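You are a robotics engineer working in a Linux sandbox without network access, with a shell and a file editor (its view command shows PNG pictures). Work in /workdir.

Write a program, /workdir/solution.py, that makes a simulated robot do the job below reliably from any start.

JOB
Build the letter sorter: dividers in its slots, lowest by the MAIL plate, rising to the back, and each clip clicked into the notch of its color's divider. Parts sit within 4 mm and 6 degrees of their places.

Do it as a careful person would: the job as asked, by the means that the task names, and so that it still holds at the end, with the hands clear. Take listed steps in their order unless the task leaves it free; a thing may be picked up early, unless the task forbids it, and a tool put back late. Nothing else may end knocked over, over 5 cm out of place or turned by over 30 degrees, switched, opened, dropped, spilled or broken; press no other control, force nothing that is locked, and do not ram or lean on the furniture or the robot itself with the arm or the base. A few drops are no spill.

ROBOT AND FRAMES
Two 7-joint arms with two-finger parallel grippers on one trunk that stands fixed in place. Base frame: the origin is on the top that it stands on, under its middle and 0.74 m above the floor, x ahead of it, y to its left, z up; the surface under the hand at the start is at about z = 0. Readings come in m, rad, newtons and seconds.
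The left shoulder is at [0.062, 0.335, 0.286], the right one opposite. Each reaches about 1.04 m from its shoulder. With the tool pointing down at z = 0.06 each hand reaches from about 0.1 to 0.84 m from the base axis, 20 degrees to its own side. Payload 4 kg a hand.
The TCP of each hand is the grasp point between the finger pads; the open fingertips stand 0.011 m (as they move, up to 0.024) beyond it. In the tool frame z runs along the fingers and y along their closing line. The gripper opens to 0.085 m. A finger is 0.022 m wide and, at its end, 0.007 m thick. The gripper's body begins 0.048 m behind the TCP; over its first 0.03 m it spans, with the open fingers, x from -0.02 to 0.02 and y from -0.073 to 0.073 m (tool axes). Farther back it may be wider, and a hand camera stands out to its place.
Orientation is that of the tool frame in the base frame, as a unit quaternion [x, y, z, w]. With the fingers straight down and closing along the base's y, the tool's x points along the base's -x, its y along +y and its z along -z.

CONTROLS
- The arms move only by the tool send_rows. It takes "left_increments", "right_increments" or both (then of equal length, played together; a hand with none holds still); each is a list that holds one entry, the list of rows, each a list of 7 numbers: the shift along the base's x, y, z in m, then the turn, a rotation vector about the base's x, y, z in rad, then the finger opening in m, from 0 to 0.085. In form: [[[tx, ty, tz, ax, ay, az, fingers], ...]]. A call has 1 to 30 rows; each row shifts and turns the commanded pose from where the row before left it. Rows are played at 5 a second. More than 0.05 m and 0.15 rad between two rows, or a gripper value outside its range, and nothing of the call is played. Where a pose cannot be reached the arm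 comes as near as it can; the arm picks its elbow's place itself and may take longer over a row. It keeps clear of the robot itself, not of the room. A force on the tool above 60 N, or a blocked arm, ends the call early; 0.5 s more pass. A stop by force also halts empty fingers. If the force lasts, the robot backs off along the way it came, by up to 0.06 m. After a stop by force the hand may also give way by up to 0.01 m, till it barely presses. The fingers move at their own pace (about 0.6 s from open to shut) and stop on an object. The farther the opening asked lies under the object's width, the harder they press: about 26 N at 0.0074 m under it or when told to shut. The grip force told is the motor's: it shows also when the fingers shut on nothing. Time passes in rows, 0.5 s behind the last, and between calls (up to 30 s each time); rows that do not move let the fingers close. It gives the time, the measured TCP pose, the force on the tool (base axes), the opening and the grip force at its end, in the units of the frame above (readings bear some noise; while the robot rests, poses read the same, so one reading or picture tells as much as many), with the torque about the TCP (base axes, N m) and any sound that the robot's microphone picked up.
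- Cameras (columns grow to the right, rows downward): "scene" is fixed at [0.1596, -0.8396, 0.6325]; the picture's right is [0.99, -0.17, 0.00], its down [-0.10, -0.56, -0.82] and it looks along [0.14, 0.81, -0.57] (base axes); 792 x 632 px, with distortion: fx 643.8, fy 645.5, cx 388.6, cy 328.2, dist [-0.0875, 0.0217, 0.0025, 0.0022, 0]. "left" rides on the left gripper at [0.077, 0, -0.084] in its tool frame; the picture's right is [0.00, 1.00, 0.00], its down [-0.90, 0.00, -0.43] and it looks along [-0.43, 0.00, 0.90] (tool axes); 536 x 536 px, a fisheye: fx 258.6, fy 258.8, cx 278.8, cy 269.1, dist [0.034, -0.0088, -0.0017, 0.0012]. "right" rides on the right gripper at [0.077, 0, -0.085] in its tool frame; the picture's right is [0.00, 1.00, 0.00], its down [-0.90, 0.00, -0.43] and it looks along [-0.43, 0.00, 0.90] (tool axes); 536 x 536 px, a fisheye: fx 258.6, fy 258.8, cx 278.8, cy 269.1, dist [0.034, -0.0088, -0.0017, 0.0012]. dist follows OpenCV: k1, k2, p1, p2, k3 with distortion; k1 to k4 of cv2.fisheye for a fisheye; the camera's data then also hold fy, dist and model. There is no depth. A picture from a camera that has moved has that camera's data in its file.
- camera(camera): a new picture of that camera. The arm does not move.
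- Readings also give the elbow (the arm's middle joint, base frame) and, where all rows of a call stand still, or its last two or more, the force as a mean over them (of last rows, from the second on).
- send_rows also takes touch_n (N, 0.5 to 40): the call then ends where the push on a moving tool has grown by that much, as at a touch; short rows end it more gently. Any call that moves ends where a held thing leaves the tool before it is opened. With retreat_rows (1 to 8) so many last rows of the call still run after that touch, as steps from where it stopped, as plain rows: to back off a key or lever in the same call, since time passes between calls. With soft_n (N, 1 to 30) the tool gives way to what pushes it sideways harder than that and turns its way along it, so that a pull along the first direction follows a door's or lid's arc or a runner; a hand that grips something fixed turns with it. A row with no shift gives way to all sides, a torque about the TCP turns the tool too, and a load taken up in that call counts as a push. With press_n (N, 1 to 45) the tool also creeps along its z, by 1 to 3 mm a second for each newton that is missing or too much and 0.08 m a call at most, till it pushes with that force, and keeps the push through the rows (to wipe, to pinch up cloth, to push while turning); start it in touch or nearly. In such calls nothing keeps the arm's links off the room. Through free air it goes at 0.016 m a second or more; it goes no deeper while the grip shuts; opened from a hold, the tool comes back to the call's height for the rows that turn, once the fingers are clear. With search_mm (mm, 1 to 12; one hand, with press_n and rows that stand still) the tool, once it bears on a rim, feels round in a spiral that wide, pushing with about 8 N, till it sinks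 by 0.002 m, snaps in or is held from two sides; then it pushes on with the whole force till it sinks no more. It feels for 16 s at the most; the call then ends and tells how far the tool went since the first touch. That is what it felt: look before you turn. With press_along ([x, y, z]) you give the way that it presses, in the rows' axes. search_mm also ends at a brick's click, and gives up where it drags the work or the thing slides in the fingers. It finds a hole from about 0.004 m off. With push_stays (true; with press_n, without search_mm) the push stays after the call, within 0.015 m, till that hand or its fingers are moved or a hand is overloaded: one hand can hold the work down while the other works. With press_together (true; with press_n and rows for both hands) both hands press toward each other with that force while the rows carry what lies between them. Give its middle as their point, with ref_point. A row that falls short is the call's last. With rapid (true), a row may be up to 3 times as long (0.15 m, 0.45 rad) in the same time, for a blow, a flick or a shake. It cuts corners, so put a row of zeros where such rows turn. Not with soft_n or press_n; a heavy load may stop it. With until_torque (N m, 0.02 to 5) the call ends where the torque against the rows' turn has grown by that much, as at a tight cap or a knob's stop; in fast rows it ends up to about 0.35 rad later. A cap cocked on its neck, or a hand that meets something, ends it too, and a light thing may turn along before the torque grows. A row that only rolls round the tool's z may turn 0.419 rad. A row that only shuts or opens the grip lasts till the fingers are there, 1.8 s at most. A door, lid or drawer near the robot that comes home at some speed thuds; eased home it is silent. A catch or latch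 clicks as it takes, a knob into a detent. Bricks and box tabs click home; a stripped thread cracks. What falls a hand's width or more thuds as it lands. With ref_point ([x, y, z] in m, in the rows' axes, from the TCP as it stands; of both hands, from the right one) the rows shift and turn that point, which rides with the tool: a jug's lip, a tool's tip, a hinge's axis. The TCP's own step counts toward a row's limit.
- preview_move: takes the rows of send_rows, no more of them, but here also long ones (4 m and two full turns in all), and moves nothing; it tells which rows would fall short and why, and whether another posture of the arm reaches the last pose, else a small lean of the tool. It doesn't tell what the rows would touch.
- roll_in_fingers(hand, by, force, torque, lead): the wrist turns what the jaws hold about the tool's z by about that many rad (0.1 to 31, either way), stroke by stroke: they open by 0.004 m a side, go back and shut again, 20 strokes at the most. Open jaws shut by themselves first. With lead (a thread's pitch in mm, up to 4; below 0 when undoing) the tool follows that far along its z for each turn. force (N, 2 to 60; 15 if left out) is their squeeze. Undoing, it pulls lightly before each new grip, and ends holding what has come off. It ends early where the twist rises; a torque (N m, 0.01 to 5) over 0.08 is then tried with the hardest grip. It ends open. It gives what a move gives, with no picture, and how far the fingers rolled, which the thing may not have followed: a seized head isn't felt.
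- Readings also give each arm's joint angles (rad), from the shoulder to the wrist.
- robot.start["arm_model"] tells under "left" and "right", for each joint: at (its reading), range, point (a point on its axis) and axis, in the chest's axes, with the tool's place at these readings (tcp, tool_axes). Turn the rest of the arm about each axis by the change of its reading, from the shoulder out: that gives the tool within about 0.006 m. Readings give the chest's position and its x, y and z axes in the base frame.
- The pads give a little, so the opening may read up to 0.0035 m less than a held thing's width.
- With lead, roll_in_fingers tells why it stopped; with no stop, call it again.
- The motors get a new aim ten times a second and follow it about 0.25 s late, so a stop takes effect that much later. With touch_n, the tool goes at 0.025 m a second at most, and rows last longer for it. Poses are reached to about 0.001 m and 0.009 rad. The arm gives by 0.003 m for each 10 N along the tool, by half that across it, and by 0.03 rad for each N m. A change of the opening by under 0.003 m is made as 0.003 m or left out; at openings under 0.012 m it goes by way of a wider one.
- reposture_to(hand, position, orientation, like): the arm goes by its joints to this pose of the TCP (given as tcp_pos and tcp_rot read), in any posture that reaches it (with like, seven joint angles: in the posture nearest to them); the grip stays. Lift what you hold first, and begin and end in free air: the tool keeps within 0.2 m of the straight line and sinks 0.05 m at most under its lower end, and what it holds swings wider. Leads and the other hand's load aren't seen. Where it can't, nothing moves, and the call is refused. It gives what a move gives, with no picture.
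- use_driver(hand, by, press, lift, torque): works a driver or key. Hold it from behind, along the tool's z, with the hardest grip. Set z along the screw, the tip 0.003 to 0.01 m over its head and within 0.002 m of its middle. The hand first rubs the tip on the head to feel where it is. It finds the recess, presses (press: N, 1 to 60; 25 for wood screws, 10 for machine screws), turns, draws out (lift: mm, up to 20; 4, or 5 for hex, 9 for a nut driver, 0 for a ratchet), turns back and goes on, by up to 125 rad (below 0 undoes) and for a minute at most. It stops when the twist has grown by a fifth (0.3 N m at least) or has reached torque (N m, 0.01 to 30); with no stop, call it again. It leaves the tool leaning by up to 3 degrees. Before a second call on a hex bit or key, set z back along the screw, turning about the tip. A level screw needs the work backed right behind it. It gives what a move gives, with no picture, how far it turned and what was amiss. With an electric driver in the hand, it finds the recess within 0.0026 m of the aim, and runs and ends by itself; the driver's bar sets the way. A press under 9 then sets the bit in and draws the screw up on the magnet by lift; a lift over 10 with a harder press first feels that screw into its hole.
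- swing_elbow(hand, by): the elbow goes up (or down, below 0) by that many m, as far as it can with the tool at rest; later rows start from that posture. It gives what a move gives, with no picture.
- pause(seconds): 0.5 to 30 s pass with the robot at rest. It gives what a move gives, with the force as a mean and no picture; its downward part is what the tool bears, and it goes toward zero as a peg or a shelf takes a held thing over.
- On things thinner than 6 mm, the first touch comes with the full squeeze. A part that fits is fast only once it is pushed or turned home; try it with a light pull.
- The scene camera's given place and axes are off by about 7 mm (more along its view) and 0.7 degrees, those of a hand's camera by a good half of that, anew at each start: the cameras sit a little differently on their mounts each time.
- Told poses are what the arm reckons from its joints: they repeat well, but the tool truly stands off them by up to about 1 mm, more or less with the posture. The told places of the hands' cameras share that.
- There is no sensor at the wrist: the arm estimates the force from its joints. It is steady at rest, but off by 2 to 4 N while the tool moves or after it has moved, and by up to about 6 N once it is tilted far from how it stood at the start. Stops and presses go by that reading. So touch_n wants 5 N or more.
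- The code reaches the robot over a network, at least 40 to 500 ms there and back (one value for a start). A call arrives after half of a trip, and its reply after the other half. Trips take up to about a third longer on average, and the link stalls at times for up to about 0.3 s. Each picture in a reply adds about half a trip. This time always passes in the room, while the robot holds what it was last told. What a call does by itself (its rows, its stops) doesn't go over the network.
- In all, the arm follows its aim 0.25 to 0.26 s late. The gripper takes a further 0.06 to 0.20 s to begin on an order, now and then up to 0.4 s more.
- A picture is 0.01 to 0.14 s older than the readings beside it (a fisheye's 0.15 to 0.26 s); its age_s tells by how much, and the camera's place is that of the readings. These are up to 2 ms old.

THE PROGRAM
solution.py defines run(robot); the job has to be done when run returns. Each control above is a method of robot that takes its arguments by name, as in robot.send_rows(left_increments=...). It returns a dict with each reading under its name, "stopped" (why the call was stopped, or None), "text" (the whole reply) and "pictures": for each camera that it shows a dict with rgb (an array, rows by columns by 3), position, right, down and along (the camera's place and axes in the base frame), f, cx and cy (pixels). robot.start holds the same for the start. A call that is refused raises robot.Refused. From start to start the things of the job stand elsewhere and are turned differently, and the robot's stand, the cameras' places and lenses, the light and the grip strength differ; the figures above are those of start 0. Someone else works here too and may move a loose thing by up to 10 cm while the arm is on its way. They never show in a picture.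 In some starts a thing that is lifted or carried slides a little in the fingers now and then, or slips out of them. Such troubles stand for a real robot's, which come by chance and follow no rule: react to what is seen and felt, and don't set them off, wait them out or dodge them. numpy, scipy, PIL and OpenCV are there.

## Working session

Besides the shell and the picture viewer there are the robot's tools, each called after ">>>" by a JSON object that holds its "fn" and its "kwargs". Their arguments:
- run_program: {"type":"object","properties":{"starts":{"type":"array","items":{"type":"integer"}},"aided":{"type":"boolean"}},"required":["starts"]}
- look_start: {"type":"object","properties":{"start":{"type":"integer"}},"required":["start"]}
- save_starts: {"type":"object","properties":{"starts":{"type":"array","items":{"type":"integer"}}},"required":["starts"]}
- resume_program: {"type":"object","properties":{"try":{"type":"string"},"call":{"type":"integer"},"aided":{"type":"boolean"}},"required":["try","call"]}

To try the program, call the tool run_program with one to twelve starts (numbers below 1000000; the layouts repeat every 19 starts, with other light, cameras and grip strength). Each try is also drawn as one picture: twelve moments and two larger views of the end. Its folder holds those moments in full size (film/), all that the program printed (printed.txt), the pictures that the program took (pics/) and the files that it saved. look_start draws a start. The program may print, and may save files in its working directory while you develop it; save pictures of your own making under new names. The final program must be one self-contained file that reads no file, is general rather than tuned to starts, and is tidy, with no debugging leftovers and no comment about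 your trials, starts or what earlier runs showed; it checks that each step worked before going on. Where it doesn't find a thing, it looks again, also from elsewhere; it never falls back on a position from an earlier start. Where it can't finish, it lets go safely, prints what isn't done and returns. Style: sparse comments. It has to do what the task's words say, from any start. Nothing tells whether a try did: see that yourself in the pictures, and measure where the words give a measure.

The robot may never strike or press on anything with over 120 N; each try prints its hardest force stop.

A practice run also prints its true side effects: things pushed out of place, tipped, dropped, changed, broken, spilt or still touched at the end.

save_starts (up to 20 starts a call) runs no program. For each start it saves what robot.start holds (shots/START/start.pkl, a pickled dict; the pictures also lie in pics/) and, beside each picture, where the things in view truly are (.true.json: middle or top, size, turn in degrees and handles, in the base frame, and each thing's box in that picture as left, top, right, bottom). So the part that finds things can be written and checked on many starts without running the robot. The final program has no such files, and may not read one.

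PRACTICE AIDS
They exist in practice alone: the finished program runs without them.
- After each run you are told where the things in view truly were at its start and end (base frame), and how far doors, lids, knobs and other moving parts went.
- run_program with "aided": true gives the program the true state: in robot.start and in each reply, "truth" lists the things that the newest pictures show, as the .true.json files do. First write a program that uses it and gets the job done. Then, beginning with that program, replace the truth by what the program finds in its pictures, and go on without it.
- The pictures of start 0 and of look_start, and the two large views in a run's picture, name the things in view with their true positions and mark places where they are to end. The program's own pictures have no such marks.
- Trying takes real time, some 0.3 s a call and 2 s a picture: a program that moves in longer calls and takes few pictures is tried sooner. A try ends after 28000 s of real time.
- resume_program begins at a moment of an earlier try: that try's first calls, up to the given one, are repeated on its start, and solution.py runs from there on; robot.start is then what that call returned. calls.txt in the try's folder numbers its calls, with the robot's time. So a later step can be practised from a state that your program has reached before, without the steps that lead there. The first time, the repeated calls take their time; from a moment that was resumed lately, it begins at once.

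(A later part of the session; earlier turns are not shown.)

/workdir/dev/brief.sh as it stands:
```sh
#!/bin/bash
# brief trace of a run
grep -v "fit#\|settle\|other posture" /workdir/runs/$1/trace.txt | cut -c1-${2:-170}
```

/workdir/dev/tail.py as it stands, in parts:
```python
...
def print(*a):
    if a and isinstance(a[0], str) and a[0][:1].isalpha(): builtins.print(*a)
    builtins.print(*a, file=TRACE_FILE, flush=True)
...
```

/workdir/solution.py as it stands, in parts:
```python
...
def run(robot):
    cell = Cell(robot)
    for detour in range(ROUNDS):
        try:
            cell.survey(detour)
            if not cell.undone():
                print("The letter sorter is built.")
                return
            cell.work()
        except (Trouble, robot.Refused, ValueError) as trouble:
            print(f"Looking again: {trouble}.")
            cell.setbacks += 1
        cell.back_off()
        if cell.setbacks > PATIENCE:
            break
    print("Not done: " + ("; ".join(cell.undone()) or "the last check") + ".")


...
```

```bash
cd /workdir && ls runs | tr '\n' ' '; for d in runs/0*_start*; do if ! grep -q "def arm_drops" $d/solution.py 2>/dev/null; then echo "$(basename $d): $(grep -h -c SLIP $d/trace.txt 2>/dev/null) | $(grep -h -E 'Looking again|built|Not done' $d/printed.txt 2>/dev/null| cut -c1-90 | sed 's/Looking again: //' | tr '\n' '|' | cut -c1-260)"; fi; done
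```

```text
002_start9 003_start9 004_start9 005_start9 006_start2 007_start0 007_start11 007_start17 007_start22 007_start4 007_start8 008_start0 009_start0 010_start0 011_start0 012_start0 013_start0 014_start0 015_start1 015_start2 015_start3 015_start4 015_start5 015_start6 016_start4 017_start0 017_start10 017_start12 017_start3 017_start7 017_start9 018_start13 018_start14 018_start15 018_start16 019_start19 019_start20 019_start21 019_start23 019_start33 019_start35 020_start1 020_start2 020_start3 020_start4 020_start5 020_start7 020_start8 020_start9 021_start1 022_start24 022_start25 022_start26 022_start27 022_start28 022_start29 023_start30 023_start31 024_start0 024_start1 024_start10 024_start11 024_start2 024_start3 024_start4 024_start5 024_start6 024_start7 024_start8 024_start9 025_start0 025_start1 025_start10 025_start11 025_start2 025_start3 025_start4 025_start5 025_start6 025_start7 025_start8 025_start9 002_start9:  | 
003_start9:  | 
004_start9:  | 
005_start9:  | 
006_start2:  | 
007_start0:  | 
007_start11:  | 
007_start17:  | 
007_start22:  | 
007_start4:  | 
007_start8:  | 
008_start0:  | 
009_start0:  | 
010_start0:  | 
011_start0:  | 
012_start0:  | 
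013_start0:  | 
014_start0:  | the base moved while it was measured.|the base moved while it was measured.|not all dividers are to be seen.|Not done: the red divider is not in its slot; the yellow divider is not in its slot; the g|
015_start1: 0 | the base is not to be seen.|the base is not to be seen.|the base is not to be seen.|the base is not to be seen.|the yellow divider does not go into its slot.|Not done: the yellow divider is not in its slot; the green divider is not in its slot; the|
015_start2: 0 | the blue divider does not go into its slot.|no hand can take the red clip.|no hand can take the red clip.|no hand can take the red clip.|Not done: the red clip is not clicked on; the yellow clip is not clicked on; the green cli|
015_start3: 0 | no hand can take the red clip.|no hand can take the red clip.|no hand can take the red clip.|no hand can take the red clip.|Not done: the red clip is not clicked on; the yellow clip is not clicked on; the green cli|
015_start4: 0 | no hand can take the red clip.|no hand can take the red clip.|no hand can take the red clip.|no hand can take the red clip.|Not done: the red clip is not clicked on; the yellow clip is not clicked on; the green cli|
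015_start5: 0 | no hand can take the red clip.|no hand can take the red clip.|no hand can take the red clip.|no hand can take the red clip.|Not done: the red clip is not clicked on; the yellow clip is not clicked on; the green cli|
015_start6: 0 | the green divider slipped out of the fingers.|no hand can take the red clip.|no hand can take the red clip.|no hand can take the red clip.|Not done: the red clip is not clicked on; the yellow clip is not clicked on; the green cli|
016_start4: 0 | 
017_start0: 0 | the red clip does not come upright.|
017_start10: 0 | the red clip is not where it was.|the red clip does not come upright.|the red clip does not come upright.|Not done: the red clip is not clicked on; the yellow clip is not clicked on; the green cli|
017_start12: 0 | the red clip does not come upright.|the red clip does not come upright.|the red clip does not come upright.|Not done: the red clip is not clicked on; the yellow clip is not clicked on; the green cli|
017_start3: 0 | the red clip does not come upright.|the red clip does not come upright.|the red clip is not where it was.|Not done: the red clip is not clicked on; the yellow clip is not clicked on; the green cli|
017_start7: 0 | the red clip is not where it was.|the red clip does not come upright.|the red clip does not come upright.|Not done: the red clip is not clicked on; the yellow clip is not clicked on; the green cli|
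017_start9: 0 | the red clip is not where it was.|the red clip does not come upright.|the red clip does not come upright.|Not done: the red clip is not clicked on; the yellow clip is not clicked on; the green cli|
018_start13: 0 | the yellow clip is not where it was.|the yellow clip is not where it was.|the yellow clip is not where it was.|the yellow clip is not where it was.|Not done: the yellow clip is not clicked on; the green clip is not clicked on; the blue cl|
018_start14: 1 | the red clip is not where it was.|the red clip slipped out of the fingers.|no hand can take the green clip.|no hand can take the green clip.|Not done: the green clip is not clicked on; the blue clip is not clicked on.|
018_start15: 0 | no hand can take the red clip.|The letter sorter is built.|
018_start16: 3 | the red clip slipped out of the fingers.|the left hand finds no way to its goal.|the yellow clip slipped out of the fingers.|the green clip slipped out of the fingers.|Not done: the green clip is not clicked on; the blue clip is not clicked on.|
019_start19: 3 | the red divider slipped out of the fingers.|the green divider slipped out of the fingers.|the red clip is not where it was.|the green clip slipped out of the fingers.|the blue clip did not click.|Not done: the last check.|
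019_start20: 1 | the yellow clip slipped out of the fingers.|The letter sorter is built.|
019_start21: 3 | the blue clip slipped out of the fingers.|the blue clip slipped out of the fingers.|the right hand met something on its way.|the blue clip slipped out of the fingers.|The letter sorter is built.|
019_start23: 1 | the yellow clip slipped out of the fingers.|The letter sorter is built.|
019_start33: 0 | The letter sorter is built.|
019_start35: 0 | the red clip is not where it was.|the yellow clip did not click.|no hand can reach the yellow clip.|the right hand met something on its way.|no hand can reach the green divider.|no hand can reach the green divider.|Not done: the yellow divider is not in its sl
021_start1: 0 | 
022_start24: 0 | the yellow clip is not where it was.|The letter sorter is built.|
022_start25: 0 | The letter sorter is built.|
022_start26: 0 | the red clip is not where it was.|The letter sorter is built.|
022_start27: 0 | not all dividers are to be seen.|not all dividers are to be seen.|the red clip is not where it was.|the red divider is not to be seen.|the red divider is not to be seen.|the red divider is not to be seen.|the red divider is not to be seen.|the red divider is n
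022_start28: 0 | the green clip is not to be seen.|the green clip is not to be seen.|the green clip is not to be seen.|the green clip is not to be seen.|the green clip is not to be seen.|the green clip is not to be seen.|the red clip is not to be seen.|the red divider is not t
022_start29: 3 | the red clip slipped out of the fingers.|the yellow clip slipped out of the fingers.|the blue clip slipped out of the fingers.|no hand can reach the green clip.|the blue clip is not to be seen.|the blue clip is not to be seen.|no hand can reach the green clip.
023_start30: 0 | the right hand met something on its way.|The letter sorter is built.|
023_start31: 0 | The letter sorter is built.|
```

```bash
cd /workdir && dev/brief.sh 025_start4 230 | awk '/mount_clip yellow/{f=1} f' | grep -v "divider 0\.\|base  " | head -120
```

```text
   906 mount_clip yellow clip yellow divider
       plans 0 cpu 0.0 []
       plans 23 cpu 1.3 [(2.41, 'left', [0.0, -19.0, 0.0], 0, [0.16, -0.18, 0.01])]
       shut to 28.0 reads 40.1 [0.2, 1.5, 0.5]
       grip left 0.0401 43.6 [0.2, 1.5, 0.5]
   933 set_down left
       low way True z [66. 66. 66.] n 12
       feel 35.6 of 45.0  snap
       plans 4 cpu 0.5 [(1.12, 'left', [0.0, -19.0, 15.0], 45, [0.16, -0.1, 0.01])]
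       no travel left [ 1.32  0.61 -0.07  1.43  0.04  1.11  1.74] [ 2.32  0.89  0.92  1.54  0.14  1.01 -1.7 ]
       no travel left [ 1.32  0.61 -0.07  1.43  0.04  1.11  1.74] [2.31 0.88 0.9  1.54 0.16 1.01 1.43]
       no travel left [ 1.32  0.61 -0.07  1.43  0.04  1.11  1.74] [2.23 0.94 0.82 1.6  0.04 0.85 1.47]
       no travel left [ 1.32  0.61 -0.07  1.43  0.04  1.11  1.74] [ 2.38  0.97  0.95  1.54  0.19  1.02 -1.77]
Looking again: no hand can reach the yellow clip.
   949 back_off 
  1039 surveyed cpu 11 views..99 corr [[-0.6, -4.0, 6.2, 0.1, 0.7, -0.2], [-1.2, -4.7, -2.4, -0.5, 0.3, -0.0]]
        red clip  [219.6 189.8  68.7] yaw -89.8 up [ 0. -0.  1.] []
        yellow clip  [ 166.5 -180.3    6.9] yaw 89.8 up [-0. -1.  0.] []
        green clip  [ 333.2 -232.8    6.5] yaw 91.0 up [-0.  1.  0.] []
        blue clip  [ 247.6 -217.9    6.7] yaw 159.8 up [ 0.  1. -0.] []
  1039 mount_clip yellow clip yellow divider
       plans 4 cpu 0.5 [(1.12, 'left', [0.0, -19.0, 15.0], 45, [0.16, -0.09, 0.01])]
       no travel left [-0.36  0.16 -0.04  1.45  0.01  1.53  0.31] [ 2.32  0.89  0.92  1.55  0.14  1.   -1.69]
       no travel left [-0.36  0.16 -0.04  1.45  0.01  1.53  0.31] [2.31 0.88 0.9  1.54 0.16 1.   1.44]
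       no travel left [-0.36  0.16 -0.04  1.45  0.01  1.53  0.31] [2.22 0.94 0.82 1.6  0.05 0.84 1.47]
       no travel left [-0.36  0.16 -0.04  1.45  0.01  1.53  0.31] [ 2.37  0.97  0.95  1.54  0.2   1.01 -1.77]
Looking again: no hand can reach the yellow clip.
  1052 back_off 
  1131 surveyed cpu 10 views..110 corr [[-0.6, -4.0, 6.2, 0.1, 0.7, -0.2], [-1.2, -4.7, -2.4, -0.5, 0.3, -0.0]]
        red clip  [219.4 189.1  68.6] yaw -89.8 up [-0.  0.  1.] []
        yellow clip  [ 165.9 -180.4    7.2] yaw 89.2 up [-0. -1.  0.] []
        green clip  [ 333.2 -233.2    6.7] yaw 90.8 up [-0.  1.  0.] []
        blue clip  [ 247.4 -218.2    7.1] yaw 159.9 up [-0.  1. -0.] []
  1131 mount_clip yellow clip yellow divider
       plans 4 cpu 0.4 [(1.33, 'left', [0.0, -19.0, 15.0], 45, [0.16, -0.09, 0.01])]
       no travel left [-0.36  0.16 -0.05  1.45  0.01  1.53  0.32] [ 2.32  0.89  0.92  1.55  0.15  0.99 -1.69]
       no travel left [-0.36  0.16 -0.05  1.45  0.01  1.53  0.32] [2.32 0.88 0.9  1.55 0.16 0.99 1.44]
       no travel left [-0.36  0.16 -0.05  1.45  0.01  1.53  0.32] [2.23 0.93 0.82 1.61 0.05 0.83 1.48]
       no travel left [-0.36  0.16 -0.05  1.45  0.01  1.53  0.32] [ 2.38  0.97  0.96  1.55  0.2   1.   -1.77]
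Looking again: no hand can reach the yellow clip.
  1142 back_off 
  1214 surveyed cpu 11 views..121 corr [[-0.6, -4.0, 6.2, 0.1, 0.7, -0.2], [-1.2, -4.7, -2.4, -0.5, 0.3, -0.0]]
        red clip  [219.7 188.6  69. ] yaw -89.7 up [-0.  0.  1.] []
        yellow clip  [ 165.6 -180.7    6.8] yaw 88.7 up [-0. -1.  0.] []
        green clip  [ 333.6 -233.5    7. ] yaw 90.4 up [ 0.  1. -0.] []
        blue clip  [ 247.5 -218.4    6.6] yaw 160.0 up [0. 1. 0.] []
  1214 mount_clip yellow clip yellow divider
       plans 4 cpu 0.5 [(1.44, 'left', [0.0, -19.0, 15.0], 45, [0.16, -0.09, 0.01])]
       no travel left [-0.37  0.16 -0.05  1.45  0.01  1.53  0.32] [ 2.33  0.88  0.92  1.56  0.15  0.98 -1.69]
       no travel left [-0.37  0.16 -0.05  1.45  0.01  1.53  0.32] [2.32 0.88 0.91 1.56 0.16 0.98 1.44]
       no travel left [-0.37  0.16 -0.05  1.45  0.01  1.53  0.32] [2.23 0.93 0.82 1.61 0.05 0.83 1.48]
       no travel left [-0.37  0.16 -0.05  1.45  0.01  1.53  0.32] [ 2.39  0.96  0.96  1.56  0.2   0.99 -1.76]
Looking again: no hand can reach the yellow clip.
  1227 back_off 
  1319 surveyed cpu 12 views..132 corr [[-0.6, -4.0, 6.2, 0.1, 0.7, -0.2], [-1.2, -4.7, -2.4, -0.5, 0.3, -0.0]]
        red clip  [219.5 189.4  68.9] yaw -89.9 up [-0. -0.  1.] []
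        yellow clip  [ 165.7 -180.3    6.6] yaw 89.2 up [ 0. -1.  0.] []
        green clip  [ 333.1 -233.1    6.4] yaw 91.0 up [ 0.  1. -0.] []
        blue clip  [ 247.2 -218.     6.2] yaw 160.6 up [-0.  1.  0.] []
  1319 mount_clip yellow clip yellow divider
       plans 4 cpu 0.5 [(4.18, 'left', [0.0, -19.0, 15.0], 45, [0.3, -0.31, 0.01])]
       plans 32 cpu 1.5 [(3.32, 'left', [0.0, -21.0, 6.0], 15, [0.3, -0.31, 0.01])]
       shut to 28.0 reads 40.1 [-0.1, 0.8, -0.7]
       grip left 0.0401 43.7 [-0.1, 0.8, -0.7]
  1352 set_down left
       low way False z [68. 71. 72.] n 65
       feel 36.4 of 45.0  snap
       plans 8 cpu 0.4 [(1.63, 'left', [0.0, -19.0, 15.0], 45, [0.26, -0.3, 0.01])]
       shut to 28.0 reads 40.1 [2.0, -2.5, 1.1]
       grip left 0.0401 44.0 [2.0, -2.5, 1.1]
  1417 set_down left
       low way True z [ 67.  74. 108.] n 72
       feel 36.2 of 45.0  snap
       plans 10 cpu 0.1 [(2.27, 'left', [0.0, 0.0, 23.0], 0, [0.25, 0.19, 0.08])]
       shut to 2.0 reads 13.7 [0.6, -0.3, -0.5]
       grip left 0.0137 43.3 [0.6, -0.3, -0.5]
  1477 click_on left yellow clip yellow divider
       low way True z [ 76.  86. 146.] n 43
       held [0.8, -0.0, 22.2, -0.0, 179.2, -0.0] corr [-0.7, -4.69, -2.42, -0.53, 0.2, -0.04]
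       feel 18.4 of 21.0 off [-0.1, 0.3, 2.1] 
       press True off [-0.2, 0.7, 0.6] [-1.4, 2.3, 16.6]
       press True off [-0.2, 0.7, 0.6] [-1.4, 2.3, 16.6]
  1501 mount_clip green clip green divider
       plans 0 cpu 0.0 []
       plans 20 cpu 0.9 [(2.67, 'left', [0.0, 21.0, -6.0], 15, [0.25, -0.29, 0.01])]
       shut to 28.0 reads 40.1 [0.6, 0.2, -0.5]
       grip left 0.0401 43.9 [0.6, 0.2, -0.5]
  1534 set_down left
       low way True z [68. 68. 68.] n 11
       feel 36.5 of 45.0  snap
       plans 4 cpu 0.5 [(0.86, 'right', [0.0, 20.0, 14.0], 38, [0.24, -0.29, 0.01])]
       shut to 28.0 reads 40.1 [2.7, -1.6, -1.0]
       grip right 0.0401 43.6 [2.7, -1.6, -1.0]
  1574 set_down right
       low way True z [67. 82. 96.] n 50
       feel 36.1 of 45.0  
       plans 8 cpu 0.1 [(0.62, 'left', [0.0, 0.0, 23.0], 0, [0.28, 0.19, 0.1])]
       shut to 2.0 reads 13.7 [0.6, -0.2, 0.2]
       grip left 0.0137 43.3 [0.6, -0.2, 0.2]
  1626 click_on left green clip green divider
       low way True z [ 76.  86. 161.] n 43
       held [0.7, -0.0, 21.7, -180.0, 0.0, 2.5] corr [-0.72, -4.69, -2.42, -0.53, 0.2, -0.03]
       feel 16.5 of 21.0 off [-0.4, 0.5, 3.0] 
       press True off [-0.9, 0.9, 1.5] [-0.2, 3.1, 18.5]
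       press True off [-0.9, 0.9, 1.5] [-0.2, 3.1, 18.5]
  1651 mount_clip blue clip blue divider
       plans 8 cpu 0.4 [(0.93, 'right', [0.0, 19.0, 15.0], 45, [0.23, -0.28, 0.01])]
       shut to 28.0 reads 40.1 [-1.8, -0.4, 0.0]
       grip right 0.0401 43.8 [-1.8, -0.4, 0.0]
  1685 set_down right
       low way True z [ 67.  85. 111.] n 51
       feel 36.6 of 45.0  
       plans 8 cpu 0.1 [(0.43, 'left', [0.0, 0.0, 23.0], 0, [0.3, 0.19, 0.12])]
       shut to 2.0 reads 13.7 [0.5, 0.3, -0.2]
       grip left 0.0137 42.0 [0.5, 0.3, -0.2]
  1736 click_on left blue clip blue divider
       low way True z [ 76.  87. 177.] n 43
       held [0.5, -0.0, 22.8, 0.0, -178.9, -0.0] corr [-0.72, -4.69, -2.42, -0.53, 0.2, -0.02]
       feel 14.7 of 21.0 off [-0.2, -0.1, 4.5] 
       press True off [-0.1, 1.3, 0.8] [-0.7, 0.3, 17.4]
```

```bash
cd /workdir && dev/brief.sh 025_start7 200 | awk '/DROP/{f=1} f' | grep -v "base  " | head -90; cat dev/t30.py; cat dev/mkres.py
```

```text
       DROP yellow clip 0.9095557234110496 [207. 120. 133.]
       SLIP at 831.0 yellow clip tcp [205. 138. 146.] from [ 240. -230.   35.] None []
Looking again: the yellow clip slipped out of the fingers.
   831 back_off 
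   908 surveyed cpu 14 views..86 corr [[-5.0, -1.6, 6.1, -0.2, 0.6, 0.1], [-0.3, 2.8, 7.0, 0.2, 0.2, -0.4]]
        red divider 0.065 [170.  190.6  74.3] yaw 90.0 up [ 0. -0.  1.] ['red clip']
        yellow divider 0.081 [197.7 190.5  90.3] yaw -90.0 up [-0.  0.  1.] []
        green divider 0.097 [225.9 190.4 106.3] yaw 90.0 up [ 0. -0.  1.] []
        blue divider 0.113 [254.  190.4 122.4] yaw 90.0 up [ 0. -0.  1.] []
        red clip  [170.2 190.6  68.7] yaw -90.0 up [-0.  0.  1.] []
        yellow clip  [206.  124.5  33.8] yaw 91.1 up [-0.  0.  1.] []
        green clip  [ 280.7 -141.1    5.9] yaw 89.3 up [0. 1. 0.] []
        blue clip  [ 205.8 -156.5    6. ] yaw 4.1 up [-0. -1.  0.] []
   908 mount_clip yellow clip yellow divider
       plans 0 cpu 0.0 []
       plans 0 cpu 0.0 []
       plans 0 cpu 0.0 []
       plans 0 cpu 0.0 []
   908 free_clip yellow clip
       plans 0 cpu 0.0 []
       plans 44 cpu 0.3 [(1.73, 'right', [-34.0, 0.0, 3.0], 0, [0.2, 0.19, 0.09])]
       plans 2 cpu 0.2 [(2.06, 'left', [-17.0, 0.0, 16.0], 45, [0.34, 0.26, 0.01])]
       plans 66 cpu 0.3 [(1.28, 'right', [0.0, 0.0, 3.0], 0, [0.23, 0.19, 0.11])]
       shut to 0.0 reads 3.9 [-0.9, 1.0, 0.0]
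       grip right 0.0039 23.5 [-0.9, 1.0, 0.0]
       plans 0 cpu 0.0 []
Looking again: no hand can reach the yellow clip.
   988 back_off 
   988 set_down right
       low way True z [161. 258. 439.] n 74
       feel 36.0 of 45.0 off [-0.5, 1.4, -0.1] snap
  1120 surveyed cpu 14 views..103 corr [[-5.0, -1.6, 6.1, -0.2, 0.6, 0.1], [-0.3, 2.8, 7.0, 0.2, 0.2, -0.4]]
        red divider 0.065 [169.8 190.3  74.7] yaw 90.1 up [0. 0. 1.] ['red clip']
        yellow divider 0.081 [197.8 190.3  90.6] yaw -90.0 up [-0. -0.  1.] []
        blue divider 0.113 [254.  190.2 122.6] yaw 89.9 up [ 0. -0.  1.] []
        green divider 0.097 [226.1 190.5 106.4] yaw -90.0 up [-0.  0.  1.] []
        red clip  [170.  190.4  69.2] yaw -89.9 up [-0. -0.  1.] []
        yellow clip  [207.  124.1  33.9] yaw 89.5 up [-0.  0.  1.] []
        green clip  [ 280.9 -141.     6.3] yaw 89.7 up [ 0.  1. -0.] []
        blue clip  [ 206.1 -156.5    6.3] yaw 4.3 up [ 0. -1.  0.] []
  1120 mount_clip yellow clip yellow divider
       plans 0 cpu 0.0 []
       plans 0 cpu 0.0 []
       plans 0 cpu 0.0 []
       plans 0 cpu 0.0 []
  1120 free_clip yellow clip
       plans 2 cpu 0.3 [(1.61, 'right', [0.0, 6.0, 18.0], 15, [0.34, 0.27, 0.01])]
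       plans 45 cpu 0.3 [(2.12, 'right', [50.0, 0.0, 3.0], 0, [0.2, 0.19, 0.09])]
       plans 1 cpu 0.2 [(3.08, 'right', [-17.0, 0.0, 16.0], 45, [0.34, 0.27, 0.01])]
       plans 27 cpu 0.3 [(2.01, 'right', [0.0, 0.0, 3.0], 0, [0.23, 0.19, 0.11])]
       shut to 0.0 reads 3.9 [1.1, -1.6, 0.4]
       grip left 0.0039 23.2 [1.1, -1.6, 0.4]
       plans 0 cpu 0.0 []
Looking again: no hand can reach the yellow clip.
  1206 back_off 
  1206 set_down left
       low way True z [149. 233. 380.] n 58
       feel 35.6 of 45.0 off [-0.2, 0.5, 0.1] 
  1326 surveyed cpu 14 views..120 corr [[-5.0, -1.6, 6.1, -0.2, 0.6, 0.1], [-0.3, 2.8, 7.0, 0.2, 0.2, -0.4]]
        red divider 0.065 [170.  190.3  73.8] yaw 90.0 up [ 0.   -0.01  1.  ] ['red clip']
        green divider 0.097 [225.9 190.3 106.2] yaw -90.0 up [-0.    0.01  1.  ] []
        blue divider 0.113 [253.7 190.2 122.4] yaw 90.0 up [-0.   -0.01  1.  ] []
        yellow divider 0.081 [197.9 190.3  90.7] yaw -90.2 up [-0.01 -0.    1.  ] []
        red clip  [169.9 190.4  68.3] yaw -90.0 up [-0.    0.01  1.  ] []
        yellow clip  [204.5 118.5  29.4] yaw -44.8 up [ 0.99 -0.12  0.12] []
        green clip  [ 280.9 -140.8    6.4] yaw 89.1 up [0. 1. 0.] []
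        blue clip  [ 206.2 -156.3    6.3] yaw 3.8 up [-0. -1.  0.] []
  1326 mount_clip yellow clip yellow divider
       plans 0 cpu 0.0 []
       plans 0 cpu 0.0 []
       plans 0 cpu 0.0 []
       plans 0 cpu 0.0 []
  1326 free_clip yellow clip
       plans 0 cpu 0.0 []
       plans 41 cpu 0.3 [(3.5, 'right', [50.0, 0.0, 3.0], 0, [0.2, 0.19, 0.09])]
       plans 0 cpu 0.0 []
       plans 57 cpu 0.3 [(2.8, 'right', [0.0, 0.0, 3.0], 0, [0.23, 0.19, 0.11])]
       shut to 0.0 reads 3.9 [-1.1, 0.2, 0.2]
       grip right 0.0039 23.0 [-1.1, 0.2, 0.2]
       plans 0 cpu 0.0 []
Looking again: no hand can reach the yellow clip.
  1400 back_off 
  1400 set_down right
       low way True z [156. 256. 440.] n 74
       feel 35.8 of 45.0 off [-0.1, 0.6, -0.4] snap
  1514 surveyed cpu 15 views..137 corr [[-5.0, -1.6, 6.1, -0.2, 0.6, 0.1], [-0.3, 2.8, 7.0, 0.2, 0.2, -0.4]]
        red divider 0.065 [169.8 190.4  74.2] yaw 90.0 up [ 0. -0.  1.] ['red clip']
        yellow divider 0.081 [197.7 190.4  90.3] yaw -90.1 up [-0.  0.  1.] []
        blue divider 0.113 [253.9 190.3 122.5] yaw 89.9 up [ 0. -0.  1.] []
        green divider 0.097 [225.7 190.6 107.8] yaw -90.0 up [0.01 0.   1.  ] []
exec(open('sv.py').read().split("RUNS=")[0])
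import resource
def rss(): return resource.getrusage(resource.RUSAGE_SELF).ru_maxrss//1024
def state(run,n):
    """cell as the survey that ends with view n left it (from the trace), and that survey's views"""
    tr=open(f'/workdir/runs/{run}/trace.txt').read().split('\n'); i=next(i for i,l in enumerate(tr) if re.search(r'surveyed cpu \d+ views\.\.%d '%n,l))
    L=Log(run); c=L.cell; D=L.D['views']
    ks=[]; k=n
    while abs(D[k]['pic']['position'][2]-0.35)<0.02 and len(ks)<11: ks.append(k); k-=1
    if n<18: ks=range(9)
    V=[L.view(k) for k in sorted(ks)]
    for h in c.hands: h.correction=([v for v in D[:n+1] if v['hand']==h.name][-1] if n>17 else next(v for v in D[n+1:] if v['hand']==h.name))['corr'].copy()
    c.heights=dict(zip(COLORS,DIVIDER_HEIGHTS)); c.dividers={}; c.clips={}; names={}
    for l in tr[i+1:i+10]:
        m=re.match(r'\s+(base|\w+ divider|\w+ clip) \S* \[([^\]]*)\] yaw (\S+) up \[([^\]]*)\] (\[.*\])',l)
        if not m: break
        name=m.group(1); p=np.array(m.group(2).split(),float)/1000; up=unit(np.array(m.group(4).split(),float))
        R0=Rotation.align_vectors([Z],[up])[0].as_matrix(); pose=frame(R0); pose=shift(p)@turn(Z,float(m.group(3))-heading(pose))@pose
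        col=name.split()[0]
        part=Base(pose) if name=='base' else Divider(col,c.heights[col],pose) if 'divider' in name else Clip(col,pose)
        names[name]=(part,eval(m.group(5)))
        if name=='base': c.base=part
        else: (c.dividers if 'divider' in name else c.clips)[col]=part
    for part,car in names.values(): part.carried=[names[k][0] for k in car]
    c.front=-c.base.pose[:3,1]; c.clicked={k.color for d in c.base.carried for k in d.carried}
    c.reply=dict(D[n]['reply'])
    for h in c.hands:
        pose=h.arm.forward(h.home)[2][0]
        c.reply.update({h.name+'_joint angles':h.home.tolist(),h.name+'_tcp_pos':pose[:3,3].tolist(),h.name+'_tcp_rot':Rotation.from_matrix(pose[:3,:3]).as_quat().tolist()})
    return L,c,V
if __name__=='__main__':
    print('start',rss())
    L,c,V=state('024_start0',103); print(len(V),rss())
    base=c.base; find_sorter(V,base,c.front); print('sorter',rss())
    over=sorted(V,key=lambda view: np.linalg.norm((view.eye - base.pose[:3, 3])[:2]))[:2]
    d=c.dividers['red']; k=Clip('red',d.pose); k.put(k.seat(d)); d.carried=[k]
    fit(over, base.family(), base.family(), {view: leeway(1, 0.15) for view in over}, 4)
    for v in V:
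        k.put(k.seat(d)); print(v.n, v.eye, fit([v],[k],base.family(),{k:leeway(0.3,0.2)},6))
    k.put(k.seat(d)); print(fit(over,[k],base.family(),{k:leeway(0.3,0.2)},6))
    save([np.ascontiguousarray(draw(v,[k],base.family(),8,600)) for v in over],'a.png',2)
    find_clip(V,'green',[base]); print('clip',rss())
    find_fallen(V,Divider('green',0.097,np.eye(4)),[base],0.5); print('fallen',rss())
    c.clutter=Clutter(V,c.parts()); print('clutter',rss())
    P=Planner(c,c.clips['green']); P.shifting_plans(16); print('plans',rss())
    P=Planner(c,c.dividers['green']); P.plans(FACE_GRASPS,c.dividers['green'].seats(base)); print('plans',rss())
    up=Y; P.plans_to_desk(EAR_GRASPS, up, EAR_GRASPS, 8, 1, spares=[LET_GO]); print('plans',rss())
# usage: mkres.py RUN FIT HAND|- body.py   -> solution.py that restores the state of that fit
import sys, base64, subprocess
exec(open('/workdir/dev/rep.py').read())
L=Log(sys.argv[1]); V,P,S=L.fit(int(sys.argv[2]))
st=dict(L.D['start']); st['pictures']={n:{k:v for k,v in p.items() if k!='rgb'} for n,p in st['pictures'].items()}
last={v["hand"]:v for v in L.D["views"][:max([v.n for v in V] or [9999])+1]}
state=dict(start=st,parts=[(type(p).__name__,getattr(p,'color',None),getattr(p,'height',None),p.pose.tolist(),[c.name for c in p.carried]) for p in S],
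  corr={n:v['corr'].tolist() for n,v in last.items()},mounts={n:np.array(v['mounts']).tolist() for n,v in last.items()},
  held=None if sys.argv[3]=='-' else (sys.argv[3],P[0].name,(inverse(V[0].tool)@P[0].pose).tolist()))
def plain(x):
    if isinstance(x,dict): return {k:plain(v) for k,v in x.items()}
    if isinstance(x,(list,tuple,np.ndarray)): return [plain(v) for v in x]
    return x.item() if hasattr(x,'item') else x
code='\nSTATE=%r\n'%plain(state)+'''
def restore(robot):
    robot.start=STATE['start']; c=Cell(robot); c.reply=robot.pause(seconds=0.5); by={}
    for kind,color,height,pose,carried in STATE['parts']:
        pose=np.array(pose); p=Base(pose) if kind=='Base' else Divider(color,height,pose) if kind=='Divider' else Clip(color,pose); p.names=carried; by[p.name]=p
    for p in by.values(): p.carried=[by[n] for n in p.names]
    c.base=by['base']; c.front=-c.base.pose[:3,1]; c.dividers={d.color:d for d in sorted([p for p in by.values() if isinstance(p,Divider)],key=lambda d:d.height)}; c.heights={k:d.height for k,d in c.dividers.items()}; c.clips={p.color:p for p in by.values() if isinstance(p,Clip)}
    for h in c.hands:
        h.correction=np.array(STATE['corr'][h.name]); h.mounts=list(np.array(STATE['mounts'][h.name])); h.opening=OPEN if h.width>0.08 else h.width
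        if STATE['held'] and STATE['held'][0]==h.name:
            h.held=by[STATE['held'][1]]; h.hold=np.array(STATE['held'][2]); h.opening=0.0; h.grasp=Grasp(inverse(h.hold),h.width,0); h.origin=h.pose
    return c
'''
src=''.join(open(f).read() for f in sorted(glob.glob('/workdir/src/*.py')))+open('/workdir/dev/tail.py').read()
open('/workdir/solution.py','w').write(src+code+open(sys.argv[4]).read())
```

```bash
cd /workdir && for d in 018_start14 018_start16 019_start19 019_start20 019_start21 019_start23 022_start29; do echo "== $d"; grep -h -B2 SLIP runs/$d/trace.txt | grep -v "fit#" | cut -c1-210; done; for d in runs/020_* runs/024_* runs/025_*; do python - $d <<'EOF'
import sys
L=open(sys.argv[1]+'/trace.txt').read().split('\n')
for i,l in enumerate(L):
    if 'SLIP' in l and 'DROP' not in L[i-1]: print(sys.argv[1], l[:150])
EOF
done
```

```text
== 018_start14
       SLIP at 663.8 red clip tcp [220.  40. 156.] from [387. 175.  36.] stopped in row 3 (right hand): the held thing left the tool; the commanded pose is now the measured one []
== 018_start16
       settle [0.0, -0.0, 0.2, -0.4, -0.2, 0.0]
       grip left 0.0137 24.6 [0.9, -0.2, -0.4]
       SLIP at 627.8 red clip tcp [ 166. -104.  110.] from [ 166. -104.   35.] stopped in row 6 (left hand): the held thing left the tool; the commanded pose is now the measured one []
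--
       settle [-0.5, -0.1, 0.4, 0.2, 0.1, 0.1]
       grip left 0.0137 24.4 [0.5, 0.4, -0.4]
       SLIP at 983.0 yellow clip tcp [ 241. -281.  136.] from [ 242. -282.   35.] stopped in row 8 (left hand): the held thing left the tool; the commanded pose is now the measured one []
--
       grip right 0.04 23.8 [-1.5, -2.5, 0.1]
  1228 set_down right
       SLIP at 1242.3 green clip tcp [ 234. -356.   86.] from [ 284. -428.   25.] stopped in row 8 (right hand): the held thing left the tool; the commanded pose is now the measured one []
== 019_start19
       settle [-0.1, 0.1, -0.1, 0.0, 0.0, 0.1]
       grip right 0.004 24.1 [-1.0, -0.3, 0.7]
       SLIP at 195.1 red divider tcp [ 205. -102.  141.] from [ 205. -102.   74.] stopped in row 5 (right hand): the held thing left the tool; the commanded pose is now the measured one []
--
       settle [0.8, -0.1, -0.2, -0.3, 0.3, 0.3]
       grip right 0.004 24.1 [-0.2, -0.4, -0.3]
       SLIP at 437.0 green divider tcp [225. 319. 176.] from [225. 319.  97.] stopped in row 6 (right hand): the held thing left the tool; the commanded pose is now the measured one []
--
  1350 click_on right green clip green divider
  1350 bring right green divider
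       SLIP at 1352.1 green clip tcp [ 238. -450.  200.] from [ 194. -464.   34.] stopped (right hand): the held thing left the tool; the commanded pose is now the measured one ['heard: thud']
== 019_start20
       grip right 0.0249 36.0 [-0.4, -1.6, 3.0]
   711 set_down right
       SLIP at 714.1 yellow clip tcp [ 175. -462.  182.] from [ 189. -389.   28.] stopped (right hand): the held thing left the tool; the commanded pose is now the measured one ['heard: thud']
== 019_start21
       grip left 0.0399 37.9 [-1.2, 0.2, 0.4]
  1079 set_down left
       SLIP at 1091.0 blue clip tcp [ 182. -194.   96.] from [ 222. -152.   25.] stopped in row 7 (left hand): the held thing left the tool; the commanded pose is now the measured one []
--
       grip left 0.0399 38.0 [-1.5, 2.4, -0.6]
  1297 set_down left
       SLIP at 1306.8 blue clip tcp [ 220. -185.  191.] from [ 176. -170.   26.] stopped (left hand): the held thing left the tool; the commanded pose is now the measured one ['heard: thud']
--
       grip left 0.0399 37.7 [-0.8, 0.7, -1.3]
  1545 set_down left
       SLIP at 1553.7 blue clip tcp [ 225. -216.   59.] from [ 207. -128.   27.] stopped in row 9 (left hand): the held thing left the tool; the commanded pose is now the measured one []
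== 019_start23
       grip left 0.0399 41.0 [-1.5, -0.4, -0.5]
   763 set_down left
       SLIP at 773.1 yellow clip tcp [ 185. -180.  205.] from [ 180. -132.   25.] stopped (left hand): the held thing left the tool; the commanded pose is now the measured one ['heard: thud']
== 022_start29
       grip left 0.0402 25.9 [-2.7, -0.1, -1.5]
   544 set_down left
       SLIP at 556.8 red clip tcp [ 165. -139.  162.] from [ 319. -201.   24.] stopped in row 2 (left hand): the held thing left the tool; the commanded pose is now the measured one ['heard: thud']
--
       grip left 0.0137 26.3 [-3.6, 1.0, -1.9]
   928 click_on left yellow clip yellow divider
       SLIP at 930.0 yellow clip tcp [ 304. -199.  197.] from [ 295. -225.   36.] stopped (left hand): the held thing left the tool; the commanded pose is now the measured one ['heard: thud']
--
       grip right 0.0402 26.2 [0.1, 0.7, -1.0]
  1330 set_down right
       SLIP at 1335.3 blue clip tcp [ 187. -155.  321.] from [ 230. -224.   23.] stopped (right hand): the held thing left the tool; the commanded pose is now the measured one ['heard: thud']
runs/024_start4        SLIP at 461.0 green divider tcp [331. 153.  63.] from [331. 153.  40.] stopped in row 2 (left hand): the held thing left the tool; the commande
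runs/024_start4        SLIP at 623.8 green divider tcp [356. 156. 118.] from [357. 156.  38.] stopped in row 6 (left hand): the held thing left the tool; the commande
runs/024_start5        SLIP at 850.6 red clip tcp [ 244. -329.   91.] from [ 242. -312.   26.] stopped in row 28 (right hand): the held thing left the tool; the comma
runs/024_start6        SLIP at 974.9 yellow clip tcp [ 257. -386.  118.] from [ 240. -416.   26.] stopped in row 14 (right hand): the held thing left the tool; the co
runs/024_start6        SLIP at 1335.8 green clip tcp [324. -91.  77.] from [ 345. -189.   36.] stopped in row 11 (left hand): the held thing left the tool; the comman
runs/025_start1        SLIP at 1034.5 blue divider tcp [381.  82.  58.] from [382.  83.  25.] stopped in row 3 (left hand): the held thing left the tool; the commande
runs/025_start11        SLIP at 653.8 green divider tcp [329. 326.  43.] from [329. 326.  22.] stopped in row 2 (left hand): the held thing left the tool; the commande
runs/025_start11        SLIP at 969.8 green divider tcp [301. 326. 104.] from [306. 335.  21.] stopped in row 6 (left hand): the held thing left the tool; the commande
```

```bash
cd /workdir && for s in 1 6 11; do echo "=========== $s"; grep -v "other posture" runs/025_start$s/trace.txt | awk '/DROP/{f=1} f' | grep -v "clip  \|base  \|yaw .* up \[ *-\?0.0*[0-9]\? *-\?0.0*[0-9]\? *1\. *\]" | cut -c1-190 | head -75; done
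```

```text
=========== 1
       DROP blue divider 0.8663273225754552 [269.  32. 218.]
       SLIP at 498.4 blue divider tcp [272.  56. 184.] from [ 249. -110.  114.] None []
Looking again: the blue divider slipped out of the fingers.
   498 back_off 
   591 surveyed cpu 19 views..60 corr [[-2.4, 3.5, -3.0, -0.2, 0.3, -0.4], [-0.7, 4.9, 2.7, 0.2, 0.1, -0.1]]
        blue divider 0.113 [396.1  55.3   9.6] yaw -85.8 up [ 0.05 -1.    0.03] []
   591 seat_divider blue divider
       plans 0 cpu 0.3 []
       plans 7 cpu 0.1 [(2.25, 'left', [53.0, -19.0, -5.0], 32, [0.25, 0.09, 0.12])]
      fit#28 [61] blue divider 0.96 [0.4, -0.1, -0.0, 0.2, 0.1, 0.9]
      fit#29 [62] blue divider 0.96 [-0.1, -0.2, 0.1, 0.2, -0.0, -0.0]
       settle [-0.6, 0.2, -0.4, 0.4, -0.2, 0.2]
       settle [0.1, -0.5, -0.9, 0.3, -0.1, 0.1]
       feel 12.8 of 13.0  
       settle [-0.1, -0.3, 0.4, -0.0, -0.0, -0.0]
       shut to 54.1 reads 53.6 [-1.8, 3.2, 4.5]
Looking again: the fingers did not close on the blue divider.
   638 back_off 
   714 surveyed cpu 21 views..73 corr [[-2.4, 3.5, -3.0, -0.2, 0.3, -0.4], [-0.7, 4.9, 2.7, 0.2, 0.1, -0.1]]
        blue divider 0.113 [394.6  47.8  10. ] yaw -87.3 up [ 0.06 -1.    0.03] []
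   714 seat_divider blue divider
       plans 0 cpu 0.3 []
       plans 7 cpu 0.1 [(3.28, 'left', [53.0, -19.0, -5.0], 32, [0.25, 0.09, 0.12])]
      fit#30 [74] blue divider 0.96 [0.2, -0.0, 0.1, 0.1, 0.1, 0.9]
      fit#31 [75] blue divider 0.96 [-0.0, -0.2, -0.1, 0.2, -0.0, -0.3]
       settle [0.4, 0.8, 0.4, 0.2, 0.1, 0.0]
       settle [0.1, 0.0, 0.9, 0.2, 0.1, 0.0]
       feel 11.8 of 13.0  
       settle [-0.5, -0.1, 0.2, 0.0, 0.0, -0.0]
       shut to 54.1 reads 55.2 [1.7, 2.1, 9.5]
Looking again: the fingers did not close on the blue divider.
   765 back_off 
   853 surveyed cpu 24 views..86 corr [[-2.4, 3.5, -3.0, -0.2, 0.3, -0.4], [-0.7, 4.9, 2.7, 0.2, 0.1, -0.1]]
        blue divider 0.113 [392.1  38.2  10.5] yaw -88.3 up [ 0.06 -1.    0.04] []
   853 seat_divider blue divider
       plans 0 cpu 0.3 []
       plans 7 cpu 0.2 [(3.04, 'left', [-53.0, -19.0, -5.0], 33, [0.25, 0.09, 0.12])]
      fit#32 [87] blue divider 0.95 [0.0, -0.6, -0.3, 0.4, 0.0, 0.5]
      fit#33 [88] blue divider 0.96 [0.2, 0.4, 0.1, -0.2, 0.1, -0.1]
       settle [-0.4, -0.2, -0.1, -0.1, 0.2, 0.3]
       settle [0.9, 0.5, 0.2, 0.1, -0.1, 0.0]
       feel 9.5 of 13.0  
       settle [0.0, 0.4, -0.5, 0.1, -0.0, 0.2]
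       shut to 54.1 reads 54.0 [3.5, 1.5, 5.1]
Looking again: the fingers did not close on the blue divider.
   906 back_off 
   990 surveyed cpu 19 views..99 corr [[-2.4, 3.5, -3.0, -0.2, 0.3, -0.4], [-0.7, 4.9, 2.7, 0.2, 0.1, -0.1]]
        blue divider 0.113 [386.3  28.2  11. ] yaw -90.2 up [ 0.06 -1.    0.04] []
   990 seat_divider blue divider
       plans 0 cpu 0.2 []
       plans 8 cpu 0.1 [(2.7, 'left', [-53.0, -19.0, -5.0], 32, [0.25, 0.09, 0.12])]
      fit#34 [100] blue divider 0.95 [-0.1, -0.3, -0.4, -0.0, 0.0, 0.8]
      fit#35 [101] blue divider 0.95 [0.2, 0.4, -0.0, -0.1, 0.0, -0.1]
       settle [-0.3, 0.1, -0.2, 0.3, 0.0, 0.2]
       settle [-0.3, -0.1, -0.3, -0.1, -0.2, -0.1]
       feel 9.6 of 13.0  
       settle [-0.2, -0.2, 0.4, 0.1, 0.0, 0.0]
       shut to 54.1 reads 65.2 [1.5, 2.9, 4.3]
       grip left 0.0652 27.7 [1.5, 2.9, 4.3]
       SLIP at 1034.5 blue divider tcp [381.  82.  58.] from [382.  83.  25.] stopped in row 3 (left hand): the held thing left the tool; the commanded pose is now the measured one []
Looking again: the blue divider slipped out of the fingers.
  1034 back_off 
Not done: the blue divider is not in its slot; the red clip is not clicked on; the yellow clip is not clicked on; the green clip is not clicked on; the blue clip is not clicked on.
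cpu 165 MB 475
=========== 6
       DROP green divider 0.921816174867355 [292. 189. 162.]
       SLIP at 335.9 green divider tcp [295. 160. 147.] from [275. 350.  98.] None []
Looking again: the green divider slipped out of the fingers.
   336 back_off 
   424 surveyed cpu 20 views..41 corr [[-3.9, 5.3, 2.2, 0.3, 0.1, -0.5], [3.2, 0.1, -3.7, -0.3, 0.1, 0.2]]
        green divider 0.097 [399.3 176.3   2.3] yaw 89.2 up [-0.01  0.95 -0.31] []
   424 seat_divider green divider
       plans 0 cpu 0.2 []
       plans 2 cpu 0.1 [(3.03, 'left', [53.0, 19.0, -5.0], 52, [0.28, 0.14, 0.11])]
      fit#26 [42] green divider 0.93 [-0.5, 1.4, -0.1, -0.2, -0.1, 1.2]
      fit#27 [43] green divider 0.96 [0.6, -1.2, 0.2, -0.2, 0.1, -1.1]
       settle [-0.2, 0.3, 0.2, 0.2, -0.2, -0.1]
       settle [0.2, -0.2, -0.6, 0.1, -0.2, -0.3]
       feel 7.6 of 13.0  
       settle [0.2, -0.5, -1.0, 0.0, -0.0, -0.0]
       shut to 54.1 reads 54.3 [1.4, -0.4, 2.3]
Looking again: the fingers did not close on the green divider.
   477 back_off 
   586 surveyed cpu 20 views..54 corr [[-3.9, 5.3, 2.2, 0.3, 0.1, -0.5], [3.2, 0.1, -3.7, -0.3, 0.1, 0.2]]
        green divider 0.097 [392.8 171.6   3. ] yaw 88.2 up [-0.01  0.94 -0.33] []
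   586 seat_divider green divider
       plans 0 cpu 0.2 []
       plans 2 cpu 0.1 [(3.49, 'left', [53.0, 19.0, -5.0], 53, [0.28, 0.14, 0.11])]
      fit#28 [55] green divider 0.95 [-0.4, 1.2, -0.0, 0.2, -0.1, 1.2]
      fit#29 [56] green divider 0.96 [0.2, -1.1, 0.5, -0.3, 0.1, -1.2]
       settle [-0.7, -0.0, 0.5, -0.1, 0.2, 0.2]
       settle [0.4, 0.1, -0.1, 0.1, -0.2, -0.2]
       feel 8.2 of 13.0  
       settle [0.2, 0.3, 0.1, -0.2, -0.0, -0.1]
       shut to 54.1 reads 54.3 [2.4, -2.3, 2.3]
Looking again: the fingers did not close on the green divider.
   638 back_off 
   727 surveyed cpu 24 views..67 corr [[-3.9, 5.3, 2.2, 0.3, 0.1, -0.5], [3.2, 0.1, -3.7, -0.3, 0.1, 0.2]]
        green divider 0.097 [383.1 170.3   1.9] yaw -90.5 up [ 0.01 -0.92 -0.39] []
   727 seat_divider green divider
       plans 0 cpu 0.3 []
       plans 2 cpu 0.1 [(4.51, 'left', [-53.0, -19.0, -5.0], 57, [0.28, 0.14, 0.11])]
       plans 11 cpu 2.3 [(5.37, 'right', [53.0, -19.0, -7.0], 5, [0.53, 0.17, 0.0])]
      fit#30 [68] green divider 0.95 [0.1, -1.8, -0.4, 0.5, 0.1, 0.9]
      fit#31 [69] green divider 0.96 [0.1, 0.9, 0.5, 0.5, -0.1, -0.7]
       settle [0.4, 0.0, -0.4, -0.2, 0.1, 0.4]
       settle [-0.0, 0.2, 0.2, -0.2, 0.1, 0.4]
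       feel 7.7 of 13.0  
       settle [0.1, 0.3, 0.1, -0.0, -0.0, -0.2]
       shut to 54.1 reads 54.3 [2.3, -1.3, 1.8]
Looking again: the fingers did not close on the green divider.
   789 back_off 
   891 surveyed cpu 22 views..80 corr [[-3.9, 5.3, 2.2, 0.3, 0.1, -0.5], [3.2, 0.1, -3.7, -0.3, 0.1, 0.2]]
        green divider 0.097 [382.7 177.    7.4] yaw -76.9 up [-0.07 -0.95 -0.31] []
   891 seat_divider green divider
       plans 0 cpu 0.3 []
       plans 2 cpu 0.1 [(3.39, 'left', [-53.0, -19.0, -5.0], 51, [0.28, 0.14, 0.11])]
      fit#32 [81] green divider 0.94 [0.7, -1.5, -0.1, 0.9, -0.1, 0.6]
      fit#33 [82] green divider 0.96 [-0.2, 0.4, 0.3, 0.2, 0.0, -0.4]
       settle [0.1, -0.3, -0.1, -0.0, 0.3, 0.1]
       settle [-0.1, -0.2, 0.6, -0.0, -0.1, 0.1]
       feel 12.6 of 13.0  
       settle [-0.3, 0.1, -0.3, -0.0, -0.0, 0.0]
       shut to 54.1 reads 54.0 [0.2, -1.5, 0.1]
Looking again: the fingers did not close on the green divider.
   948 back_off 
Not done: the green divider is not in its slot; the blue divider is not in its slot; the red clip is not clicked on; the yellow clip is not clicked on; the green clip is not clicked on; the 
cpu 129 MB 466
=========== 11
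       DROP green divider 0.27758790346830936 [223. 397. 189.]
       SLIP at 350.5 green divider tcp [224. 371. 213.] from [216. 438.  96.] None []
Looking again: the green divider slipped out of the fingers.
   350 back_off 
   437 surveyed cpu 23 views..41 corr [[-3.4, -1.3, -1.2, -0.2, 0.3, -0.4], [-2.5, -3.5, 3.7, -0.5, 0.2, -0.1]]
        green divider 0.097 [341.2 391.3   3.4] yaw -83.3 up [-0.01 -1.    0.  ] []
   437 seat_divider green divider
       plans 0 cpu 0.2 []
       plans 4 cpu 0.1 [(2.19, 'left', [-54.0, -18.0, -3.0], 45, [0.23, 0.19, 0.11])]
      fit#18 [42] green divider 0.92 [-0.2, -0.7, -0.5, 0.5, 0.0, 0.4]
      fit#19 [43] green divider 0.96 [0.4, 0.5, -0.4, -0.1, 0.1, -0.2]
       settle [-0.1, 0.0, -0.1, 0.1, -0.2, 0.1]
       settle [-0.4, 0.6, -0.8, 0.0, 0.1, -0.2]
       feel 8.8 of 13.0  
       settle [-0.4, -0.3, 0.0, -0.2, -0.0, -0.1]
       shut to 54.1 reads 54.0 [1.1, -0.2, 1.1]
Looking again: the fingers did not close on the green divider.
   492 back_off 
   602 surveyed cpu 20 views..54 corr [[-3.4, -1.3, -1.2, -0.2, 0.3, -0.4], [-2.5, -3.5, 3.7, -0.5, 0.2, -0.1]]
        green divider 0.097 [323.8 380.    3.1] yaw -82.9 up [ 0.01 -0.97 -0.23] []
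   602 seat_divider green divider
       plans 0 cpu 0.2 []
       plans 2 cpu 0.1 [(2.8, 'left', [53.0, -19.0, -5.0], 47, [0.23, 0.19, 0.11])]
      fit#20 [55] green divider 0.86 [0.1, -0.3, -0.3, 0.2, -0.1, 0.4]
      fit#21 [56] green divider 0.87 [0.2, 0.5, -0.6, 0.7, 0.2, 0.2]
       settle [-0.2, -0.2, 0.0, -0.1, -0.2, 0.3]
       settle [0.2, -0.4, 0.1, -0.0, 0.2, -0.2]
       feel 8.6 of 13.0  
       settle [-0.0, 0.3, -0.0, -0.0, 0.0, -0.0]
       shut to 54.1 reads 65.2 [1.4, -0.5, -1.2]
       grip left 0.0652 31.0 [1.4, -0.5, -1.2]
       SLIP at 653.8 green divider tcp [329. 326.  43.] from [329. 326.  22.] stopped in row 2 (left hand): the held thing left the tool; the commanded pose is now the measured one []
Looking again: the green divider slipped out of the fingers.
   654 back_off 
   742 surveyed cpu 24 views..67 corr [[-3.4, -1.3, -1.2, -0.2, 0.3, -0.4], [-2.5, -3.5, 3.7, -0.5, 0.2, -0.1]]
        green divider 0.097 [316.6 375.4   3.6] yaw -93.4 up [ 0.   -0.97 -0.24] []
   742 seat_divider green divider
       plans 0 cpu 0.3 []
       plans 2 cpu 0.1 [(3.39, 'left', [53.0, -19.0, -5.0], 47, [0.23, 0.19, 0.11])]
      fit#22 [68] green divider 0.89 [-0.0, 0.0, -0.1, -0.0, -0.0, 0.3]
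      fit#23 [69] green divider 0.89 [0.1, 0.6, -0.2, 0.5, 0.2, 0.4]
       settle [-0.3, -0.5, -0.1, -0.0, -0.3, 0.4]
       settle [-0.0, -0.3, -0.4, -0.2, 0.1, 0.2]
       feel 8.6 of 13.0  
       settle [-0.4, -1.1, -0.2, 0.1, -0.0, 0.1]
       shut to 54.1 reads 54.0 [2.8, -1.5, 1.2]
Looking again: the fingers did not close on the green divider.
   800 back_off 
   909 surveyed cpu 23 views..80 corr [[-3.4, -1.3, -1.2, -0.2, 0.3, -0.4], [-2.5, -3.5, 3.7, -0.5, 0.2, -0.1]]
        green divider 0.097 [300.7 388.    4.3] yaw -83.8 up [-0.   -0.96 -0.27] []
   909 seat_divider green divider
       plans 0 cpu 0.3 []
       plans 2 cpu 0.1 [(3.58, 'left', [53.0, -19.0, -5.0], 50, [0.23, 0.19, 0.11])]
      fit#24 [81] green divider 0.82 [-0.4, -0.2, -0.5, 0.1, -0.1, 0.4]
      fit#25 [82] green divider 0.83 [-0.0, 0.7, -0.5, 0.6, 0.1, 0.5]
       settle [0.4, 0.4, 0.6, 0.2, -0.1, 0.3]
       settle [-0.1, 0.1, -0.2, -0.2, 0.0, -0.2]
       feel 9.3 of 13.0  
       settle [0.3, 0.1, 0.0, -0.0, 0.0, 0.0]
       shut to 54.1 reads 65.5 [2.2, -0.7, -0.4]
       grip left 0.0655 32.3 [2.2, -0.7, -0.4]
      fit#26 [83] green divider 0.95 [-0.4, -0.1, -0.7, -0.2, -0.2, -0.7]
       held [-5.0, 53.5, 17.4, 91.9, -99.8, -59.9] corr [-2.46, -3.48, 3.74, -0.53, 0.19, -0.08]
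   966 insert left green divider
       low way True z [ 93. 182. 217.] n 47
       SLIP at 969.8 green divider tcp [301. 326. 104.] from [306. 335.  21.] stopped in row 6 (left hand): the held thing left the tool; the commanded pose is now the measured one ['heard: 
Looking again: the green divider slipped out of the fingers.
   970 back_off 
Not done: the green divider is not in its slot; the blue divider is not in its slot; the red clip is not clicked on; the yellow clip is not clicked on; the green clip is not clicked on; the 
cpu 128 MB 475
```

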